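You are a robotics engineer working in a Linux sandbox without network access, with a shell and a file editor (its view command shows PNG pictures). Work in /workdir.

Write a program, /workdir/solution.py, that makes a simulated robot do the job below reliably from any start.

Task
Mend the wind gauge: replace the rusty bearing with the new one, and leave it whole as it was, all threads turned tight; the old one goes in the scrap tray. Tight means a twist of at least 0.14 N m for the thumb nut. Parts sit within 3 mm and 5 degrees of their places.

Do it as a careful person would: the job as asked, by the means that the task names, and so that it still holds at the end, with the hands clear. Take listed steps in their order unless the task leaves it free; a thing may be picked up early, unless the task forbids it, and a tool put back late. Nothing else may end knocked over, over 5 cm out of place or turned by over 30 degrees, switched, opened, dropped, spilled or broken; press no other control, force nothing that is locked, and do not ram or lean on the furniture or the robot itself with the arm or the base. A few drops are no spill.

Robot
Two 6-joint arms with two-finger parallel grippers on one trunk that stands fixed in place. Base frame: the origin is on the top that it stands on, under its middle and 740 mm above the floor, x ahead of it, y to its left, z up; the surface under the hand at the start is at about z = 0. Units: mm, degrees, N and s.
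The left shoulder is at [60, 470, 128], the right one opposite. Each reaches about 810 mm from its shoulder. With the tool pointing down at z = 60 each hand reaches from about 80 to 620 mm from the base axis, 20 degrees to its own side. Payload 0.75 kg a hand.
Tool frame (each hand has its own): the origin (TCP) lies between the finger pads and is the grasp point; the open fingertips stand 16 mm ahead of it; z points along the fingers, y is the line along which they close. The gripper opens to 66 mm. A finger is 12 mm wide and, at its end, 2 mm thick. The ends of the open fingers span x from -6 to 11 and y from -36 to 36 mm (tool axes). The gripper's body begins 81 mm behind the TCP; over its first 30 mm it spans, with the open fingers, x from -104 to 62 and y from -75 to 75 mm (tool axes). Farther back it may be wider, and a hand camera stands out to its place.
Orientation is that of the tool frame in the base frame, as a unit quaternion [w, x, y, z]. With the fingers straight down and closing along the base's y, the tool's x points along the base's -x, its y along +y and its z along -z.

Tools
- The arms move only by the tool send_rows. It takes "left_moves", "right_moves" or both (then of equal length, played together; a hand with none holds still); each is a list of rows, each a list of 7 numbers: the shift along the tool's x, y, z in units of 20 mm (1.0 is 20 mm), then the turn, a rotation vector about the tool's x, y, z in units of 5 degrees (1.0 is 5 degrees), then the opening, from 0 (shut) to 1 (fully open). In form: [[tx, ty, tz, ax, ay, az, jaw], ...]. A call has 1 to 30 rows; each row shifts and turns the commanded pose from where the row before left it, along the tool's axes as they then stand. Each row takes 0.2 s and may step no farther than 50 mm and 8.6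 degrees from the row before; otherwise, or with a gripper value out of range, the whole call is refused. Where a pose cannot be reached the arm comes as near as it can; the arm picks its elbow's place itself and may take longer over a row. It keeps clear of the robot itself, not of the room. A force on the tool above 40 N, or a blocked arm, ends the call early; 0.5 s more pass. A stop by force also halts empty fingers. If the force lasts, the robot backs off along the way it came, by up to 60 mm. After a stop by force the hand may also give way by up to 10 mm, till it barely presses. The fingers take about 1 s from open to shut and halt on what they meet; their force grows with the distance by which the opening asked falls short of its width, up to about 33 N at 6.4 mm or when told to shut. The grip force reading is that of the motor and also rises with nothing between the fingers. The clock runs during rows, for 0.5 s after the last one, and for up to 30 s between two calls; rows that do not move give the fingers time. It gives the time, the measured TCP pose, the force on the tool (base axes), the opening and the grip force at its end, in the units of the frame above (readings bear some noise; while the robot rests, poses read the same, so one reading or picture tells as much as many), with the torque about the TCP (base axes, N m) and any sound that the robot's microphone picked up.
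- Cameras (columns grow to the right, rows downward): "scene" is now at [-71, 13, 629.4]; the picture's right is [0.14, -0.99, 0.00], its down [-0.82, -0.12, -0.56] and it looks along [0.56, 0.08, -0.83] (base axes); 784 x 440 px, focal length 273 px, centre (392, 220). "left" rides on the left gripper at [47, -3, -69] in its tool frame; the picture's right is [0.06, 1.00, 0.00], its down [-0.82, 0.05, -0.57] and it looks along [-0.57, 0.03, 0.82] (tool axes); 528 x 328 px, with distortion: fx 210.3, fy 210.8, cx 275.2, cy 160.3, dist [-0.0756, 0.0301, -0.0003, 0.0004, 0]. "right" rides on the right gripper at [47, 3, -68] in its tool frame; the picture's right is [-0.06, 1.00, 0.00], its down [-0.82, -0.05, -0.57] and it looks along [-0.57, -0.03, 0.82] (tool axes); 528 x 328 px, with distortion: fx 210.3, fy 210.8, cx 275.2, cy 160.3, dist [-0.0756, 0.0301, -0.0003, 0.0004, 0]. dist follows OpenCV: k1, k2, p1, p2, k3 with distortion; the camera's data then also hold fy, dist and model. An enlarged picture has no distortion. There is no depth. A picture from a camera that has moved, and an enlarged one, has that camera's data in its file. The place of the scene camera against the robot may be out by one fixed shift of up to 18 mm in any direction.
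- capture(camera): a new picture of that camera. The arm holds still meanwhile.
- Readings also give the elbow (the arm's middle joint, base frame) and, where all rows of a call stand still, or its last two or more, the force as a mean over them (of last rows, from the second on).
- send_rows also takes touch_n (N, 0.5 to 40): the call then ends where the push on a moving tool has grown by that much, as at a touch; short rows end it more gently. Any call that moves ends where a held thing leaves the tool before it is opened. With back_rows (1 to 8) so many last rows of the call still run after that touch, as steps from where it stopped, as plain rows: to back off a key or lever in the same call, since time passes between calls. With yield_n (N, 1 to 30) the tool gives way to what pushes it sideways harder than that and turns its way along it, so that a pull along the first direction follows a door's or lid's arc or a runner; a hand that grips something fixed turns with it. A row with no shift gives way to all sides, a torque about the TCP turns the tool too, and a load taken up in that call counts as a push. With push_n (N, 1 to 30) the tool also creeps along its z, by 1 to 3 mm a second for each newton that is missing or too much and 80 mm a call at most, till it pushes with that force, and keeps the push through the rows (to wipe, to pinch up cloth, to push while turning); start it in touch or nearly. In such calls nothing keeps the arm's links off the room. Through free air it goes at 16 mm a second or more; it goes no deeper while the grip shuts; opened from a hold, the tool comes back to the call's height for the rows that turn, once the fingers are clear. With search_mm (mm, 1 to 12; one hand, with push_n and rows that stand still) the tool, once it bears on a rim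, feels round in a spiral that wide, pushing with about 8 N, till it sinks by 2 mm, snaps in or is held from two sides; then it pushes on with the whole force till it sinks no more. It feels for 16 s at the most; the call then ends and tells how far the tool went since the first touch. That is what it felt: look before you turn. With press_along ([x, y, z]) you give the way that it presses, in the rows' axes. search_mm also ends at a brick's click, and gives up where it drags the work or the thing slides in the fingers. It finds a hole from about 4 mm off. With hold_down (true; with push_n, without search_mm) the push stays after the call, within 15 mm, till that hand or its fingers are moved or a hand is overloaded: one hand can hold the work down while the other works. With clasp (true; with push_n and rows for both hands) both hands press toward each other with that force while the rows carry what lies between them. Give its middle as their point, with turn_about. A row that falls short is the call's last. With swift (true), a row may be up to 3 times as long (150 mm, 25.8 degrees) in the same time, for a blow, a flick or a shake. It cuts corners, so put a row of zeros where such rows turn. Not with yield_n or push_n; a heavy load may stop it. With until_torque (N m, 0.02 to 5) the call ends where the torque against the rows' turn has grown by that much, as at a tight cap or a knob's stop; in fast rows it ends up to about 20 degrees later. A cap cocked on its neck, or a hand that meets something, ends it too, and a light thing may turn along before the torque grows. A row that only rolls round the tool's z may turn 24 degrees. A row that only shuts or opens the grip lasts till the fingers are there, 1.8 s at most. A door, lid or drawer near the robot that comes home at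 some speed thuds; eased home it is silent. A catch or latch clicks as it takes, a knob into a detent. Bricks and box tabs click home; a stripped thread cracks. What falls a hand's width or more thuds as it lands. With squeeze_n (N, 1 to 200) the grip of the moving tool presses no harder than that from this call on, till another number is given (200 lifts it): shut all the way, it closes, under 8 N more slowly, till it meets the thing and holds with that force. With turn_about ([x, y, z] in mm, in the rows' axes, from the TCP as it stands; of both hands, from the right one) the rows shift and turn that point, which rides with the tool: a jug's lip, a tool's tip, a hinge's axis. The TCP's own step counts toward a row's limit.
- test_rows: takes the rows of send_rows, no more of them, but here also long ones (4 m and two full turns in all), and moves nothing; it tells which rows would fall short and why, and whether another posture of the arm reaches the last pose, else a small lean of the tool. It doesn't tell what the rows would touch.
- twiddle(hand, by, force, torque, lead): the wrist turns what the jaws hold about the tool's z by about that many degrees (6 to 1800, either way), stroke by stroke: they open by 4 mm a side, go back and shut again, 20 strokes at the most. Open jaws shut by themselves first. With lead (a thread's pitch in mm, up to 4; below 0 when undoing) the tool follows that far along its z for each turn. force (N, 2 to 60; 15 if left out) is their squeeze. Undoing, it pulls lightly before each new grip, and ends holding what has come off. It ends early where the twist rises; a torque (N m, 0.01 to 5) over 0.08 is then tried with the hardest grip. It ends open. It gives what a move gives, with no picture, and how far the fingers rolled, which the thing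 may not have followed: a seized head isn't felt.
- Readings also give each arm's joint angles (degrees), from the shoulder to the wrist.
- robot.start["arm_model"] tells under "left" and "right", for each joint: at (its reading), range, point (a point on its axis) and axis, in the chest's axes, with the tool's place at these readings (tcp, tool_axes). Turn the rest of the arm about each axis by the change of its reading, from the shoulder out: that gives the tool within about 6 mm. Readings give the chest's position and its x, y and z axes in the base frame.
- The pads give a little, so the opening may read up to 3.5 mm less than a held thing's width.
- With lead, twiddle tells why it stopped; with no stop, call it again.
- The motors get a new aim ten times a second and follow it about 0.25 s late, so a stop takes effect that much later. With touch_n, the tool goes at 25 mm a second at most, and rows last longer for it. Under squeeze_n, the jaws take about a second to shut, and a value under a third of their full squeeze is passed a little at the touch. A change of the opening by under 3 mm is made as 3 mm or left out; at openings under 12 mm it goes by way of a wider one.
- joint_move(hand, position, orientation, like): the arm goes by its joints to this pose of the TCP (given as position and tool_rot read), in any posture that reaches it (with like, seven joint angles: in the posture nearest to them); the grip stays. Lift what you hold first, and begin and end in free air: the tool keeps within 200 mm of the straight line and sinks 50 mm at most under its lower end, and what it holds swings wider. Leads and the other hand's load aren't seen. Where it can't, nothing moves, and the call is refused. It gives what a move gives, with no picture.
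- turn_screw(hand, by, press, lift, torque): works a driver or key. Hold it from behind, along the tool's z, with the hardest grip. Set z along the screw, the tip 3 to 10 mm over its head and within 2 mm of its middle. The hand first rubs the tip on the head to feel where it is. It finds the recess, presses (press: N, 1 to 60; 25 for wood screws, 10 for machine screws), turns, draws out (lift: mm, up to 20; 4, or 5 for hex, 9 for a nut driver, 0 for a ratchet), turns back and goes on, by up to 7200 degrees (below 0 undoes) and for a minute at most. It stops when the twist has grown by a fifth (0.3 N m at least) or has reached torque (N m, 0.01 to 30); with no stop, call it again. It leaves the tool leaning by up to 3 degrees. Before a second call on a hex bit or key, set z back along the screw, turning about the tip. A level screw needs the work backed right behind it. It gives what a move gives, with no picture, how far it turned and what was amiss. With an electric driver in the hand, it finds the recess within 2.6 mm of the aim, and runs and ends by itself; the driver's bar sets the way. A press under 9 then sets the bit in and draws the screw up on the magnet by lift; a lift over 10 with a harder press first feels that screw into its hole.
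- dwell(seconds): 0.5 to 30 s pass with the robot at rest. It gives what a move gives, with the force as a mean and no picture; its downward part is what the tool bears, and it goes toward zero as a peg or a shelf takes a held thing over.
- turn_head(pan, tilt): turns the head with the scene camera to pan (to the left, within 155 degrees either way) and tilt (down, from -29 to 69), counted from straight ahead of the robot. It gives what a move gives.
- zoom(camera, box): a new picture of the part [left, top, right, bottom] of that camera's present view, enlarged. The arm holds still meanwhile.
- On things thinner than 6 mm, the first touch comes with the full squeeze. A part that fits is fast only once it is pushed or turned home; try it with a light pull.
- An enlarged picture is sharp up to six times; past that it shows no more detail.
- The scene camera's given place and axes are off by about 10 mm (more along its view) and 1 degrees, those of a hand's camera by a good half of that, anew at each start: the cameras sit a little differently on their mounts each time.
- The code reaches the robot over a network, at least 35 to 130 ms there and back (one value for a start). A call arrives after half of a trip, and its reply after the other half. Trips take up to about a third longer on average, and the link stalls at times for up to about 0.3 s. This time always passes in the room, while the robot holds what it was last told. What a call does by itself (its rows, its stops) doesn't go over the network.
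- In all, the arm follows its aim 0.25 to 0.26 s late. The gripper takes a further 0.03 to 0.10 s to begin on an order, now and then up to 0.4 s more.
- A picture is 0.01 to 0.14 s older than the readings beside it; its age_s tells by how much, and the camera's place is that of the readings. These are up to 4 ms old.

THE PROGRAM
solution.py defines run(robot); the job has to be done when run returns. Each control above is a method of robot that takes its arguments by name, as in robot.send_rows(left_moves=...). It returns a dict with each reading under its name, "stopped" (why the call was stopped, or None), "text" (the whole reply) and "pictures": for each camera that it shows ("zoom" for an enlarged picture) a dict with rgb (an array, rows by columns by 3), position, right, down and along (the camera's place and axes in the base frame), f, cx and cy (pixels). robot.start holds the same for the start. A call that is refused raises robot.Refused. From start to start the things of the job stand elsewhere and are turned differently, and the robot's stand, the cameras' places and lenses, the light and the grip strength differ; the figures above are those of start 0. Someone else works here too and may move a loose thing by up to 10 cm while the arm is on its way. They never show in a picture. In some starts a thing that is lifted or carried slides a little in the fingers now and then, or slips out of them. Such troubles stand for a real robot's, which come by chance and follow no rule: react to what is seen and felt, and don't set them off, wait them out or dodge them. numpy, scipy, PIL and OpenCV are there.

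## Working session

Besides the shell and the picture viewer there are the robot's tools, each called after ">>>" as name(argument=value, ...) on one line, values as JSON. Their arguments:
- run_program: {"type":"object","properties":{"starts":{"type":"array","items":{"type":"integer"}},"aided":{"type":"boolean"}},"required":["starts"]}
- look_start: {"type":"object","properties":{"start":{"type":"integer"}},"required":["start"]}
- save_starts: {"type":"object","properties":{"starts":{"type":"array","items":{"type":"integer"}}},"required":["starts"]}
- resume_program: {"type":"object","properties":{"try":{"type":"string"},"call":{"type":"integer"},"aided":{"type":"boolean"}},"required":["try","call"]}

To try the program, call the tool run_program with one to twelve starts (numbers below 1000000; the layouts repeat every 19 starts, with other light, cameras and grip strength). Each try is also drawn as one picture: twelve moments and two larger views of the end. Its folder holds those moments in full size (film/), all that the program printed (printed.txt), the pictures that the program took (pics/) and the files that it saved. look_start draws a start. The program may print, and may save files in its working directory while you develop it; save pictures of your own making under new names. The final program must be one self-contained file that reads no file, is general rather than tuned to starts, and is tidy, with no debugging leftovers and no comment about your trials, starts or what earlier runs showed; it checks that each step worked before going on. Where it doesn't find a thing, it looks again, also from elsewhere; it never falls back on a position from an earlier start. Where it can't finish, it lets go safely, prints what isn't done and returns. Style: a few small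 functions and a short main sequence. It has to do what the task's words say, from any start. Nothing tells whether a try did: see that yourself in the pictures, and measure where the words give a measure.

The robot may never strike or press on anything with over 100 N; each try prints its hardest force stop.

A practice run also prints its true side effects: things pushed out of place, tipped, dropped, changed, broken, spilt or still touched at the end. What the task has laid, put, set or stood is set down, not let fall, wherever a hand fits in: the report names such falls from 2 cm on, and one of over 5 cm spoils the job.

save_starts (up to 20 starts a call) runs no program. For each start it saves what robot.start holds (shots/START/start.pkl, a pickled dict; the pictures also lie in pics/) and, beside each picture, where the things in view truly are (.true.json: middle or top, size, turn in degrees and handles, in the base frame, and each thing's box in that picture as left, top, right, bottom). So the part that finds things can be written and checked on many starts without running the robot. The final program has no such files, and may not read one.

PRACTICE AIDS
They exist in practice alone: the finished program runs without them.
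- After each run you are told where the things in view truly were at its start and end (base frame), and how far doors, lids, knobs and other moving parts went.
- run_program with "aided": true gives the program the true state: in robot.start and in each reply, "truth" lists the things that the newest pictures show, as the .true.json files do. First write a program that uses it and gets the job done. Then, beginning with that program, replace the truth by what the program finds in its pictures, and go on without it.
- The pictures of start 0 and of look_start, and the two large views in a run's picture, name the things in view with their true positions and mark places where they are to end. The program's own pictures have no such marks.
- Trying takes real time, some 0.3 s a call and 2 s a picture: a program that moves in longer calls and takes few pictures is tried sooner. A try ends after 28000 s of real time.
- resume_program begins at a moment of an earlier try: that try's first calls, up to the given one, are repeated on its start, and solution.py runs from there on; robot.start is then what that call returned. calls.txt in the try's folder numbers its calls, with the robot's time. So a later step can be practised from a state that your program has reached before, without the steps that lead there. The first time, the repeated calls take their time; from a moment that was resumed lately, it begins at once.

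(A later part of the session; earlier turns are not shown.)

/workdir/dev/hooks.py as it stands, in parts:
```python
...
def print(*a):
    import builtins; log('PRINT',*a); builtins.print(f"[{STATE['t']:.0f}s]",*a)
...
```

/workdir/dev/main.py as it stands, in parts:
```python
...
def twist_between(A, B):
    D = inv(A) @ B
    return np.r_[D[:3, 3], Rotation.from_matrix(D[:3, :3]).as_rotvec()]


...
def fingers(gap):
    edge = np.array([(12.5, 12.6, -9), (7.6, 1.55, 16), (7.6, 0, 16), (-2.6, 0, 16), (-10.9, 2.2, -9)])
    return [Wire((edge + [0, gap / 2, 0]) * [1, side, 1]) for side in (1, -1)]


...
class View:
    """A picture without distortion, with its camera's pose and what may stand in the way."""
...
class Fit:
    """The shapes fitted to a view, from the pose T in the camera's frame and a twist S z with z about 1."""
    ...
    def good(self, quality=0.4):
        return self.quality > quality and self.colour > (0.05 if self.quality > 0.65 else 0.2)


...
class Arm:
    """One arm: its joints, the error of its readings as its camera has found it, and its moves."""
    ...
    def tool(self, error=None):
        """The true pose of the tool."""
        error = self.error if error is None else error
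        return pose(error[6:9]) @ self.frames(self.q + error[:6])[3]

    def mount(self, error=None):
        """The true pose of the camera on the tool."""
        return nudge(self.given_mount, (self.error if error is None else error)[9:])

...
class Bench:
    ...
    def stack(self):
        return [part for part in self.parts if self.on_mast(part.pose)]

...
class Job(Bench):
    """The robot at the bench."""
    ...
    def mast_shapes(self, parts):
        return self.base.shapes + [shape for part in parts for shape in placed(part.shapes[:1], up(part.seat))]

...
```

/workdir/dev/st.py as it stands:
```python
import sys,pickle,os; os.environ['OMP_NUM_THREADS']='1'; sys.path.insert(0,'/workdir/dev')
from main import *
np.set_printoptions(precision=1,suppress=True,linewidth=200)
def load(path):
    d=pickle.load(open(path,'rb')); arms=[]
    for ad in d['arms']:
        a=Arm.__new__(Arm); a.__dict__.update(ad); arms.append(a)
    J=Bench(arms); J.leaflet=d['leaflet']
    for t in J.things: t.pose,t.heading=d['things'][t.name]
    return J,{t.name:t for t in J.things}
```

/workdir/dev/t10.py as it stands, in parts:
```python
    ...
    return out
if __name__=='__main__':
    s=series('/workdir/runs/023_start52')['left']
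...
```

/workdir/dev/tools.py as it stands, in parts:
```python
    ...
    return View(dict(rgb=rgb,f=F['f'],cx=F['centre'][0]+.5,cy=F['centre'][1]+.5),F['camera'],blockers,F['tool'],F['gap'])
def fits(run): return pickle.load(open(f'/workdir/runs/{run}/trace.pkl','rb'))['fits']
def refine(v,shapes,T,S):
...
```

```bash
cd /workdir/dev && cat > t16.py <<'E'
from st import *
from tools import *
import glob
def replay(run,side,learn,n=6):
    d=pickle.load(open(f'/workdir/runs/{run}/trace.pkl','rb')); F=d['fits']
    J,P=load(sorted(glob.glob(f'/workdir/runs/{run}/state*.pkl'))[0])
    class R: pass
    r=R(); r.start=d['start']; a=Arm(r,side); out=[]
    calls={c:k.get('camera') for c,m,k,_ in d['trace']}; stop=int(sorted(glob.glob(f'/workdir/runs/{run}/state*.pkl')+['state999.pkl'],key=lambda s:s[-7:])[1][-7:-4])
    for f in F:
        if calls.get(f['call'])!=side or not (f['name'].startswith('blue') or f['name']=='None') or f['call']>stop or len(out)>n: continue
        a.q=f['arms'][side][0]; pic=dict(rgb=cv2.imdecode(f['png'],1),f=f['f'],cx=f['centre'][0]+.5,cy=f['centre'][1]+.5)
        if f['name']=='None':
            v=View(pic,a.tool()@a.mount(),(),None,f['gap']); out.append(learn(a,v,fingers(f['gap']),lambda e:inv(a.mount(e)),0.85))
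        else:
            v=View(pic,a.tool()@a.mount(),[(p.shapes[1:],p.pose) for p in J.stack()],inv(a.mount()),f['gap'])
            out.append(learn(a,v,Job.mast_shapes(J,J.stack()),lambda e:inv(a.tool(e)@a.mount(e))@J.base.pose,0.5))
    return out,a
def mk(wide,thr=0.72,gain=0.02):
    def learn(s,view,shapes,expected,quality):
        seen=expected(s.error); effect=np.array([twist_between(seen,expected(s.error+d)) for d in np.eye(15)*1e-3]).T/1e-3
        best=None
        for k,w in enumerate(wide):
            root=np.linalg.cholesky(s.doubt+w*D0); fit=Fit(view,shapes,seen,effect@root)
            if best is None or fit.quality>best[0].quality+gain: best=fit,root,k
            if best[0].quality>thr: break
        fit,root,k=best
        if fit.good(quality): s.error,s.doubt=s.error+root@fit.z,root@fit.cov@root.T
        return f'{fit.quality:.2f}'+' *#'[k]
    return learn
D0=np.diag(np.r_[1,1,1.5,2.5,2.5,2.5,15,15,2,0,0,0,0,0,0]**2)
if __name__=='__main__':
  for run,side in (('025_start1023','right'),('023_start55','right'),('025_start1023','left')):
    for w in ((0,),(0,0.03),(0,0.03,0.3)):
        o,a=replay(run,side,mk(w),8); print(run,side,w,' '.join(o),a.error[:12])
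E
python3 t16.py
```

```text
025_start1023 right (0,) 0.94  0.77  0.77  0.65  0.30  0.14  0.18  0.21  0.20  [-0.4  -0.51 -0.2   0.11 -1.58  0.55 -2.22  0.43  0.32 -8.11 -1.48  6.28]
025_start1023 right (0, 0.03) 0.94  0.77  0.77  0.78* 0.82* 0.72  0.76* 0.72* 0.72* [-0.1  -0.05  0.14 -0.32 -2.81  2.78 -8.81 -3.37  2.83 -7.57 -0.97  6.25]
025_start1023 right (0, 0.03, 0.3) 0.94  0.77  0.77  0.78* 0.82* 0.72  0.76* 0.72* 0.72* [-0.1  -0.05  0.14 -0.32 -2.81  2.78 -8.81 -3.37  2.83 -7.57 -0.97  6.25]
023_start55 right (0,) 0.89  0.72  0.74  0.74  0.59  0.71  [ 0.7   0.4  -0.27 -4.42 -1.6  -0.33 -7.55 -6.3   1.1   6.43 -3.83 -3.83]
023_start55 right (0, 0.03) 0.89  0.72  0.74  0.74  0.78* 0.77* [  0.63   0.27  -0.51  -4.59  -1.39   0.01 -10.37  -4.63  -0.34   6.48  -3.76  -3.79]
023_start55 right (0, 0.03, 0.3) 0.89  0.72  0.74  0.74  0.78* 0.77* [  0.63   0.27  -0.51  -4.59  -1.39   0.01 -10.37  -4.63  -0.34   6.48  -3.76  -3.79]
025_start1023 left (0,) 0.94  0.72  0.55  0.66  0.60  0.29  0.29  0.19  0.23  [-0.   -0.02  0.42  1.7  -0.65 -0.51 -4.81 -0.13  3.46  2.79  2.4   9.29]
025_start1023 left (0, 0.03) 0.94  0.72  0.70* 0.75  0.74  0.71* 0.70  0.68* 0.72* [ 0.22  0.09  0.57  1.68 -0.67 -0.18 -4.69 -2.66  3.48  3.04  2.27  9.24]
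025_start1023 left (0, 0.03, 0.3) 0.94  0.72  0.70* 0.75  0.74  0.71* 0.70  0.68* 0.72* [ 0.22  0.09  0.57  1.68 -0.67 -0.18 -4.69 -2.66  3.48  3.04  2.27  9.24]
```

```bash
cd /workdir && wc -l dev/main.py && cat dev/build.sh
```

```text
1352 dev/main.py
#!/bin/bash
cd /workdir; cat dev/main.py "$@" dev/hooks.py > solution.py; python3 -m py_compile solution.py && date
```

```bash
cd /workdir && sed -n 1,480p dev/main.py
```

```text
"""Mend the wind gauge: strip the mast, swap the bearing, build the gauge up again.

The motors' readings are some millimetres and degrees off, so each hand takes its true
pose from its camera, by fitting the outlines of the gauge and its parts to the picture.
Lengths are in mm, poses are 4 x 4 matrices in the base frame.
"""
import copy

import cv2
import numpy as np
from numpy.linalg import inv, norm
from scipy.spatial import cKDTree
from scipy.spatial.transform import Rotation


class Trouble(Exception):
    """A step did not work."""


def need(condition, trouble):
    if not condition:
        raise Trouble(trouble)


# ---------------------------------------------------------------- geometry

def pose(p=(0, 0, 0), R=np.eye(3)):
    T = np.eye(4)
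    T[:3, :3], T[:3, 3] = R, p
    return T


def rotation(vector):
    return cv2.Rodrigues(np.array(vector, float))[0]


def turn(axis, degrees):
    return pose(R=rotation(np.radians(degrees) * np.eye(3)["xyz".index(axis)]))


def up(height):
    return pose((0, 0, height))


def apply(T, points):
    return np.asarray(points, float) @ T[:3, :3].T + T[:3, 3]


def nudge(T, twist):
    """T shifted and turned by a twist in its own axes."""
    return T @ pose(twist[:3], rotation(twist[3:]))


def twist_between(A, B):
    D = inv(A) @ B
    return np.r_[D[:3, 3], Rotation.from_matrix(D[:3, :3]).as_rotvec()]


def wrap(degrees, period=360):
    return (degrees + period / 2) % period - period / 2


def heading(vector):
    return np.degrees(np.arctan2(vector[1], vector[0]))


def lean(T):
    """The angle between a pose's z and the upright."""
    return np.degrees(np.arccos(np.clip(T[2, 2], -1, 1)))


def upright(T):
    return pose(T[:3, 3]) @ turn("z", heading(T[:2, 1]) - 90)


def apart(A, B, lever):
    """How far two poses differ, their turn counted at a lever."""
    return norm(twist_between(A, B) * np.repeat([1, lever], 3))


# ---------------------------------------------------------------- shapes

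class Solid:
    """A solid of revolution about its frame's z, from an (r, z) profile."""

    def __init__(self, colour, profile, frame=np.eye(4)):
        self.colour, self.profile, self.frame = colour, np.array(profile, float), frame
        self.low = self.profile.min(0) - 1
        cells = np.rint((self.profile - self.low) * 5).astype(np.int32)
        grid = cv2.fillPoly(np.zeros(cells.max(0)[::-1] + 6, np.uint8), [cells], 1)
        self.grid = cv2.erode(grid, np.ones((3, 3), np.uint8)) > 0

    def in_profile(self, across, z):
        rows, columns = (np.rint((v - low) * 5).astype(int) for v, low in zip((z, across), self.low[::-1]))
        return self.grid[np.clip(rows, 0, len(self.grid) - 1), np.clip(columns, 0, self.grid.shape[1] - 1)]

    def contains(self, P):
        return self.in_profile(np.hypot(P[..., 0], P[..., 1]), P[..., 2])

    def outline(self, eye, step):
        """Points and directions on the rims, and on the flanks as seen from the eye."""
        pieces = []
        for (r, z), (r1, z1) in zip(self.profile, np.roll(self.profile, -1, 0)):
            if r > 0:
                pieces.append(circle(up(z), r, step))
            if z1 - z > 1 and r + r1 > 0:
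                graze = (r + (r1 - r) / (z1 - z) * (eye[2] - z)) / (norm(eye[:2]) + 1e-6)
                for side in (1, -1) if abs(graze) < 1 else ():
                    t = np.arctan2(eye[1], eye[0]) + side * np.arccos(graze)
                    pieces.append(line((r * np.cos(t), r * np.sin(t), z), (r1 * np.cos(t), r1 * np.sin(t), z1), step))
        return np.vstack(pieces)

    def skin(self, count):
        """Points spread over the surface."""
        rng = np.random.default_rng(0)
        a, b = self.profile, np.roll(self.profile, -1, 0)
        area = norm(b - a, axis=1) * (a[:, 0] + b[:, 0])
        i = rng.choice(len(a), count, p=area / area.sum())
        r, z = (a[i] + (b - a)[i] * rng.uniform(0.1, 0.9, (count, 1))).T
        t = rng.uniform(0, 2 * np.pi, count)
        return np.c_[r * np.cos(t), r * np.sin(t), z]


class Cup(Solid):
    """A half ball, open toward its frame's -z."""

    def __init__(self, colour, radius, frame):
        arc = np.radians(np.arange(0, 91, 10))
        super().__init__(colour, np.vstack([(0, 0), radius * np.c_[np.cos(arc), np.sin(arc)]]), frame)
        self.radius = radius

    def outline(self, eye, step):
        sine = min(self.radius / norm(eye), 1)
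        toward = turn("z", heading(eye)) @ turn("y", heading((eye[2], norm(eye[:2]))))
        dome = circle(toward @ up(self.radius * sine), self.radius * np.sqrt(1 - sine ** 2), step)
        return np.vstack([circle(np.eye(4), self.radius, step), dome[dome[:, 2] > 0]])


class Slab(Solid):
    """A flat piece: an (x, z) profile with a thickness along y."""

    def __init__(self, colour, profile, thickness, frame=np.eye(4)):
        super().__init__(colour, profile, frame)
        self.half = thickness / 2

    def contains(self, P):
        return self.in_profile(P[..., 0], P[..., 2]) & (np.abs(P[..., 1]) < self.half - 0.2)

    def outline(self, eye, step):
        corners = [*self.profile, self.profile[0]]
        return np.vstack([Wire([(x, y, z) for x, z in corners]).outline(eye, step) for y in (-self.half, self.half)])

    def skin(self, count):
        rng = np.random.default_rng(0)
        x, z = rng.uniform(self.profile.min(0), self.profile.max(0), (5 * count, 2)).T
        return np.c_[x, rng.choice([-self.half, self.half], 5 * count), z][self.in_profile(x, z)][:count]


class Wire:
    """The edges of a thin or dark thing, as a chain of corners."""
    colour, frame = None, np.eye(4)

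    def __init__(self, corners):
        self.corners = np.array(corners, float)

    def contains(self, P):
        return np.zeros(P.shape[:-1], bool)

    def outline(self, eye, step):
        return np.vstack([line(a, b, step) for a, b in zip(self.corners, self.corners[1:])])

    def skin(self, count):
        return self.outline(None, 1500 / count)[:, :3]


def line(a, b, step):
    a, b = np.array(a), np.array(b)
    count = max(2, int(1.5 * norm(b - a) / step))
    k = (np.arange(count)[:, None] + 0.5) / count
    return np.c_[a + k * (b - a), np.tile((b - a) / norm(b - a), (count, 1))]


def circle(T, radius, step):
    t = np.linspace(0, 2 * np.pi, int(np.clip(6.3 * radius / step, 12, 120)), endpoint=False)
    return np.c_[apply(T, radius * np.c_[np.cos(t), np.sin(t), 0 * t]), np.c_[-np.sin(t), np.cos(t)] @ T[:3, :2].T]


def placed(shapes, T):
    """Copies of the shapes, moved by T."""
    shapes = [copy.copy(shape) for shape in shapes]
    for shape in shapes:
        shape.frame = T @ shape.frame
    return shapes


def cloud(shapes, T, count=200):
    return np.vstack([apply(T @ shape.frame, shape.skin(count)) for shape in shapes])


def ring(colour, radius, height):
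    return Solid(colour, [(BORE + 1, 0), (radius - 1, 0), (radius, 1), (radius, height - 1),
                          (radius - 1, height), (BORE + 1, height), (BORE, height - 1), (BORE, 1)])


def bar(colour, start, end, bottom, top, thickness, frame=np.eye(4)):
    return Slab(colour, [(start, bottom), (end, bottom), (end, top), (start, top)], thickness, frame)


def rotor_arm(angle):
    return [Cup("black", 20.9, turn("z", angle) @ pose((66.7, 2.3, 20.2)) @ turn("x", -90)),
            bar("black", 15, 47, 15.4, 22, 4.4, turn("z", angle) @ pose((0, 5.2, 0)))]


def fingers(gap):
    edge = np.array([(12.5, 12.6, -9), (7.6, 1.55, 16), (7.6, 0, 16), (-2.6, 0, 16), (-10.9, 2.2, -9)])
    return [Wire((edge + [0, gap / 2, 0]) * [1, side, 1]) for side in (1, -1)]


def in_fingers(P, gap):
    x, y, back = P[..., 0], np.abs(P[..., 1]) - gap / 2, 17 - P[..., 2]
    return (back > 0) & (y > -0.7) & (y < 2.5 + 0.5 * back) & (x > -3.5 - 0.35 * back) & (x < 8.5 + 0.25 * back)


class Part:
    """A thing of the job. Its frame has the origin under its middle and z along its bore."""

    def __init__(self, name, shapes, seat=0, width=0, grip=0, tilts=(), rests=(0,), period=None, yaws=range(0, 360, 10)):
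        self.name, self.shapes, self.seat, self.rests, self.period = name, shapes, seat, rests, period
        self.width, self.grip, self.tilts, self.yaws = width, grip, tilts, yaws
        self.pose, self.berth, self.heading = None, None, 0

    def rest(self, T):
        """By how much the part is tipped over once it has come to rest from T."""
        return min(self.rests, key=lambda rest: abs(rest - lean(T)))

    def lying(self, rest):
        """Its pose on the table, tipped over about its y."""
        (r, z), sine, cosine = self.shapes[0].profile.T, np.sin(np.radians(rest)), np.cos(np.radians(rest))
        return pose((-sine * z.mean(), 0, (r * sine - z * cosine).max())) @ turn("y", rest) if rest else np.eye(4)

    def tumbled(self):
        """The ways in which it may lie."""
        return [turn("z", angle) @ self.lying(rest) for rest in self.rests for angle in range(0, 360 if rest % 180 else 1, 45)]


BORE, SHOULDER, THREAD_TOP, MAST_TOP = 5.4, 184, 192, 196


def make_parts():
    base = [Solid("blue", [(0, 0), (80, 0), (80, 6), (76, 10), (69.4, 10), (69.4, 9), (24, 9), (24, 10),
                           (14, 23.5), (14, 60), (0, 60)]),
            Solid("white", [(24, 9), (69.4, 9), (69.4, 10), (24, 10)]),
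            Solid("steel", [(0, 60), (5, 60), (5, 183), (3.9, 184.1), (3.9, 194.8), (2.8, MAST_TOP), (0, MAST_TOP)])]
    seal = Solid("seal", [(8.6, 13), (15, 13), (15, 14.05), (8.6, 14.05)])
    vane = [ring("orange", 16, 24), bar("orange", 15, 68, 6.5, 15, 7.3), bar("orange", -70, -15, 6.5, 15, 7.3),
            Solid("brass", [(0, 68.3), (8.9, 68.3), (8.9, 79.7), (0.5, 105.5), (0, 105.5)], up(11) @ turn("y", 90)),
            Slab("orange", [(-52.5, 15), (-85.5, 45.8), (-117.6, 45.8), (-104, 3), (-60, 3)], 2.8)]
    rotor = [ring("black", 16, 24)] + rotor_arm(0) + rotor_arm(120) + rotor_arm(240)
    hood = Solid("yellow", [(BORE, 0), (22, 0), (22, 10), (BORE + 1, 16), (BORE, 15)])
    nut = Solid("red", [(5.2, 0), (9, 0), (9, 6), (12.6, 6), (13.6, 7), (13.6, 16), (12.6, 17), (5.2, 17), (4.2, 16), (4.2, 1)])
    tray = [bar("red", -62, 62, -47, 47, 4, up(2) @ turn("x", 90))]
    tray += [bar("red", -half, half, 0, 30, 3, turn("z", angle) @ pose((0, out, 0)))
             for angle, half, out in ((0, 65, 48.5), (90, 50, 63.5), (180, 65, 48.5), (270, 50, 63.5))]
    return [Part("base", base),
            Part("tray", tray, period=180),
            Part("new bearing", [ring("steel", 17.5, 14), seal], 60, 35, 3, (30, 35, 40), (0, 90)),
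            Part("rusty bearing", [ring("rust", 17.5, 14)], 60, 35, 3, (30, 35, 40), (0, 90)),
            Part("vane", vane, 74, 32, 6, (30, 35, 40), period=360),
            Part("spacer", [ring("white", 11, 32)], 98, 22, 14, (15, 25, 35), (0, 90)),
            Part("bush", [ring("brass", 15, 12)], 130, 30, 2.5, (15, 25, 35), (0, 90)),
            Part("rotor", rotor, 142, 32, 4, (20, 10), period=120, yaws=(16, 136, 256)),
            Part("hood", [hood], 166, 44, 2.5, (10, 20, 30), (0, 90, 159, 180)),
            Part("nut", [nut], 184, 28, 3, (0,), (0, 52.5, 90, 180))]


# ---------------------------------------------------------------- seeing

# Mean and deviation of log(R/G), log(B/G) and log brightness, against the table's grey.
COLOURS = {
    "blue": ((-0.32, 0.22, -0.38), (0.15, 0.13, 0.45)),
    "seal": ((-0.38, 0.43, -0.3), (0.17, 0.15, 0.45)),
    "white": ((0.03, -0.04, 0.4), (0.08, 0.1, 0.19)),
    "rust": ((0.44, -0.18, -0.65), (0.17, 0.15, 0.45)),
    "orange": ((0.63, -0.62, -0.3), (0.17, 0.3, 0.5)),
    "brass": ((0.22, -0.72, -0.5), (0.13, 0.35, 0.5)),
    "yellow": ((0.22, -1.25, -0.25), (0.1, 0.35, 0.5)),
    "red": ((1.08, -0.14, -0.57), (0.27, 0.17, 0.5)),
    "black": ((0.02, 0.02, -0.95), (0.12, 0.15, 0.3)),
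}
RAY_STEPS = np.cumsum(np.minimum(0.5 * 1.13 ** np.arange(60), 4))


class View:
    """A picture without distortion, with its camera's pose and what may stand in the way."""

    def __init__(self, picture, camera, blockers=(), tool=None, gap=0):
        self.rgb, self.f = picture["rgb"], picture["f"]
        self.centre = np.array([picture["cx"], picture["cy"]]) - 0.5
        self.size = np.array(self.rgb.shape[1::-1])
        self.camera, self.blockers, self.tool, self.gap = camera, list(blockers), tool, gap
        self.image = cv2.GaussianBlur(self.rgb.astype(np.float32), (0, 0), 0.7)
        log = np.log(self.image + 10)
        tint = np.dstack([log[..., 0] - log[..., 1], log[..., 2] - log[..., 1], log.mean(2)])
        grey = (np.abs(tint[..., 0] - 0.1) < 0.15) & (np.abs(tint[..., 1] + 0.06) < 0.15) & (np.abs(tint[..., 2] - 4.7) < 0.5)
        self.tint = tint - (np.median(tint[grey], 0) if grey.mean() > 0.03 else np.float32([0.1, -0.06, 4.8]))

    def project(self, P):
        """Pixels of points given in the camera's frame."""
        return self.centre + self.f * P[..., :2] / np.maximum(P[..., 2:], 1)

    def at(self, image, places):
        """The values of an image of this view at a grid of places in the base frame."""
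        return sample(image, self.project(apply(inv(self.camera), places)))[..., 0]

    def likeness(self, colour):
        mean, deviation = np.float32(COLOURS[colour])
        return 1 / (1 + ((((self.tint - mean) / deviation) ** 2).sum(2) / 4) ** 2)

    def visible(self, P, own):
        pixels = self.project(P)
        seen = (P[:, 2] > 5) & (pixels > 4).all(1) & (pixels < self.size - 5).all(1)
        distance = norm(P[seen], axis=1)[:, None]
        rays = (P[seen] / distance)[:, None]
        way = rays * np.maximum(distance - RAY_STEPS, 15)[..., None]
        hidden = np.zeros(len(rays), bool)
        if self.tool is not None:
            close = rays * np.minimum(np.arange(20, 110, 2), distance - 0.5)[..., None]
            hidden, way = in_fingers(apply(inv(self.tool), close), self.gap).any(1), np.hstack([way, close[:, ::2]])
        for shape, T in own + [(s, inv(self.camera) @ T) for shapes, T in self.blockers for s in shapes]:
            hidden |= shape.contains(apply(inv(T @ shape.frame), way)).any(1)
        seen[seen] = ~hidden
        return seen

    def edges(self, shapes, T, spacing):
        """Visible outline points of shapes at T in the camera's frame, and their normals in the picture."""
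        found = []
        for shape in shapes:
            F = T @ shape.frame
            outline = shape.outline(inv(F)[:3, 3], spacing * norm(F[:3, 3]) / self.f)
            found.append(np.c_[apply(F, outline[:, :3]), outline[:, 3:] @ F[:3, :3].T])
        found = np.vstack(found)
        P, D = np.hsplit(found[self.visible(found[:, :3], [(s, T) for s in shapes])], 2)
        tangents = self.project(P + 0.01 * D) - self.project(P)
        return P, tangents[:, ::-1] * [1, -1] / (norm(tangents, axis=1, keepdims=True) + 1e-12)

    def patches(self, shapes, T):
        """Visible surface points of the coloured shapes, and their colours."""
        shapes_with_colour = [s for s in shapes if s.colour in COLOURS]
        P = np.vstack([np.zeros((0, 3))] + [apply(T @ s.frame, s.skin(120)) for s in shapes_with_colour])
        colours = np.repeat([s.colour for s in shapes_with_colour], 120)
        seen = self.visible(P, [(s, T) for s in shapes])
        return P[seen], colours[seen]

    def nearest_edges(self, P, normals, sigma):
        """For each outline point, the way to the picture's edge along its normal, and how clear that is."""
        s = np.arange(-np.ceil(2.5 * sigma + 2), np.ceil(2.5 * sigma + 2) + 0.1, 0.5)
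        across = self.project(P)[:, None] + s[:, None] * normals[:, None]
        colour = sum(sample(self.image, across + k * (normals[:, None, ::-1] * [1, -1])) for k in range(-2, 3)) / 5
        slope = norm(colour[:, 2:] - colour[:, :-2], axis=2)
        before, here, after = slope[:, :-2], slope[:, 1:-1], slope[:, 2:]
        clear = (here >= before) * (here > after) * here ** 2 / (here ** 2 + 25)
        best = np.arange(len(P)), np.argmax(clear * np.exp(-0.5 * (s[2:-2] / sigma) ** 2), 1)
        offset = 0.25 * (before - after)[best] / np.minimum((before - 2 * here + after)[best], -1e-6)
        return s[2:-2][best[1]] + np.clip(offset, -0.25, 0.25), clear[best]


def sample(image, pixels):
    values = cv2.remap(image, pixels.astype(np.float32), None, cv2.INTER_LINEAR)
    return values.reshape(*pixels.shape[:2], -1)


def search(view, shapes, T, S):
    """Coarse search for the z that lays the shapes, at T nudged by S z, on their edges and colours."""
    rng = np.random.default_rng(0)
    P, normals = view.edges(shapes, T, 7)
    patches, colours = view.patches(shapes, T)
    if len(P) < 12:
        return np.zeros(S.shape[1])
    gx, gy = (cv2.Sobel(view.image, -1, *order) / 8 for order in ((1, 0), (0, 1)))
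    grain = np.dstack([(gx * gx - gy * gy).sum(2), 2 * (gx * gy).sum(2)])
    grain /= norm(grain, axis=2, keepdims=True) + 25
    wanted = np.c_[normals[:, 0] ** 2 - normals[:, 1] ** 2, 2 * normals[:, 0] * normals[:, 1]]
    maps = {colour: view.likeness(colour) for colour in set(colours)}
    local = apply(inv(T), np.vstack([P, patches]))
    mean, cov = np.zeros(S.shape[1]), np.eye(S.shape[1])
    for _ in range(8):
        Z = rng.multivariate_normal(mean, cov, 700)
        twists = Z @ S.T
        moved = local @ Rotation.from_rotvec(twists[:, 3:]).as_matrix().transpose(0, 2, 1) + twists[:, None, :3]
        pixels = view.project(apply(T, moved))
        blur = np.clip(0.25 * np.median(pixels.std(0)), 1, 6)
        score = (sample(cv2.GaussianBlur(grain, (0, 0), blur), pixels[:, :len(P)]) * wanted).sum(2).mean(1) * blur ** 0.5
        for colour, likeness in maps.items():
            spots = pixels[:, len(P):][:, colours == colour]
            score += sample(cv2.GaussianBlur(likeness, (0, 0), blur), spots).sum((1, 2)) / len(patches)
        best = Z[np.argsort(0.005 * (Z ** 2).sum(1) - score)[:50]]
        mean, cov = best.mean(0), 0.85 * np.cov(best.T) + 0.15 * cov
    return mean


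class Fit:
    """The shapes fitted to a view, from the pose T in the camera's frame and a twist S z with z about 1."""

    def __init__(self, view, shapes, T, S):
        z = search(view, shapes, T, S)
        z = z + search(view, shapes, nudge(T, S @ z), 0.25 * S) * 0.25
        self.quality = self.colour = self.evidence = 0
        for sigma in (3, 2, 1.5, 1, 1):
            self.pose = nudge(T, S @ z)
            P, normals = view.edges(shapes, self.pose, 4)
            if len(P) < 12:
                return
            miss, clear = view.nearest_edges(P, normals, sigma)
            slopes = view.f * np.c_[normals, -(normals * P[:, :2]).sum(1) / P[:, 2]] / P[:, 2:] @ self.pose[:3, :3]
            J = np.c_[slopes, np.cross(apply(inv(self.pose), P), slopes)] @ S
            trust = clear * min(1, 60 / len(P)) / ((0.5 * sigma) ** 2 + (0.2 * view.f / P[:, 2]) ** 2)
            step = np.zeros(len(z))
            for _ in range(6):
                weighted = J.T * trust / (1 + (2 * (miss - J @ step) / sigma) ** 2) ** 2
                self.cov = inv(weighted @ J + np.eye(len(z)))
                step = self.cov @ (weighted @ miss - z)
            z = z + step
        self.z, self.pose = z, nudge(T, S @ z)
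        self.quality = np.mean(clear * (np.abs(miss - J @ step) < np.maximum(1.2, 0.3 * view.f / P[:, 2])))
        self.evidence = len(P) * (self.quality - 0.4)
        patches, colours = view.patches(shapes, self.pose)
        self.colour = sum(sample(view.likeness(c), view.project(patches[colours == c])[None]).sum()
                          for c in set(colours)) / len(colours) if len(colours) else 1

    def good(self, quality=0.4):
        return self.quality > quality and self.colour > (0.05 if self.quality > 0.65 else 0.2)


def grid(xs, ys):
    return np.stack(np.meshgrid(xs, ys, [0.0]), -1)[:, :, 0]


def likely_poses(view, shapes, ways, places, known=()):
    """Where on a grid of places the shapes, in one of these ways, stand out by their colours from the known bodies."""
    middle, scores, weight = places.mean((0, 1)), [], np.ones(view.size[::-1], np.float32)
    for points in known:
        pixels = np.clip(view.project(apply(inv(view.camera), points)), -5000, 5000)
        cv2.fillConvexPoly(weight, cv2.convexHull(pixels.astype(np.int32)), 0.25)
    weight = cv2.erode(weight, np.ones((5, 5)))
    maps = {shape.colour: weight * view.likeness(shape.colour) for shape in shapes if shape.colour in COLOURS}
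    for way in ways:
        P, colours = view.patches(shapes, inv(view.camera) @ pose(middle) @ way)
        spots = list(zip(apply(view.camera, P) - middle, colours))[::len(P) // 60 + 1]
        score = sum((view.at(maps[colour], places + spot) / len(spots) for spot, colour in spots), 0 * places[..., 0])
        scores.append(score - 0.7 * cv2.GaussianBlur(score, (0, 0), 5))
    best, which = np.max(scores, 0), np.argmax(scores, 0)
    peaks = zip(*np.nonzero((best == cv2.dilate(best, np.ones((7, 7)))) & (best > 0.04)))
    return [pose(places[peak]) @ ways[which[peak]] for peak in sorted(peaks, key=lambda peak: -best[peak])]


def find_leaflet(view):
    """Points on the standing leaflet, from the line where its white face meets the table."""
    places = grid(np.arange(100, 720, 3), np.arange(-520, 780, 3))
    white = cv2.morphologyEx(np.uint8(view.at(view.tint[..., 2], places) > 0.27), cv2.MORPH_CLOSE, np.ones((3, 3)))
    patches = cv2.findContours(white, cv2.RETR_EXTERNAL, cv2.CHAIN_APPROX_SIMPLE)[0]
    need(patches, "the leaflet isn't seen")
    columns, rows = cv2.approxPolyDP(cv2.convexHull(max(patches, key=cv2.contourArea)), 3, True)[:, 0].T
    corners = places[rows, columns]
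    a, b = max(zip(corners, np.roll(corners, -1, 0)),
               key=lambda ends: np.cross(np.subtract(*ends), view.camera[:3, 3] - ends[0])[2] / norm(ends[0] + ends[1]))
    need(norm(b - a) > 200, "the leaflet isn't seen")
    half = max(420 - norm(a - b) / 2, 210) + 20
    u, v = grid(np.linspace(-half, half, 30), np.arange(-8, 201, 8)).reshape(-1, 3).T[:2]
    return apply(pose((a + b) / 2) @ turn("z", heading(a - b)), np.c_[u, -v, 287 - 2.76 * np.abs(v - 96)])


def camera_pose(picture):
    axes = np.array([picture["right"], picture["down"], picture["along"]]).T
    return pose(picture["position"], Rotation.from_matrix(axes).as_matrix())


def enlarge(robot, name, lens, camera, points, margin):
    """An enlarged picture of the points, with a margin round them."""
    P = apply(inv(camera), points)
    size = np.array(lens["rgb"].shape[1::-1])
```

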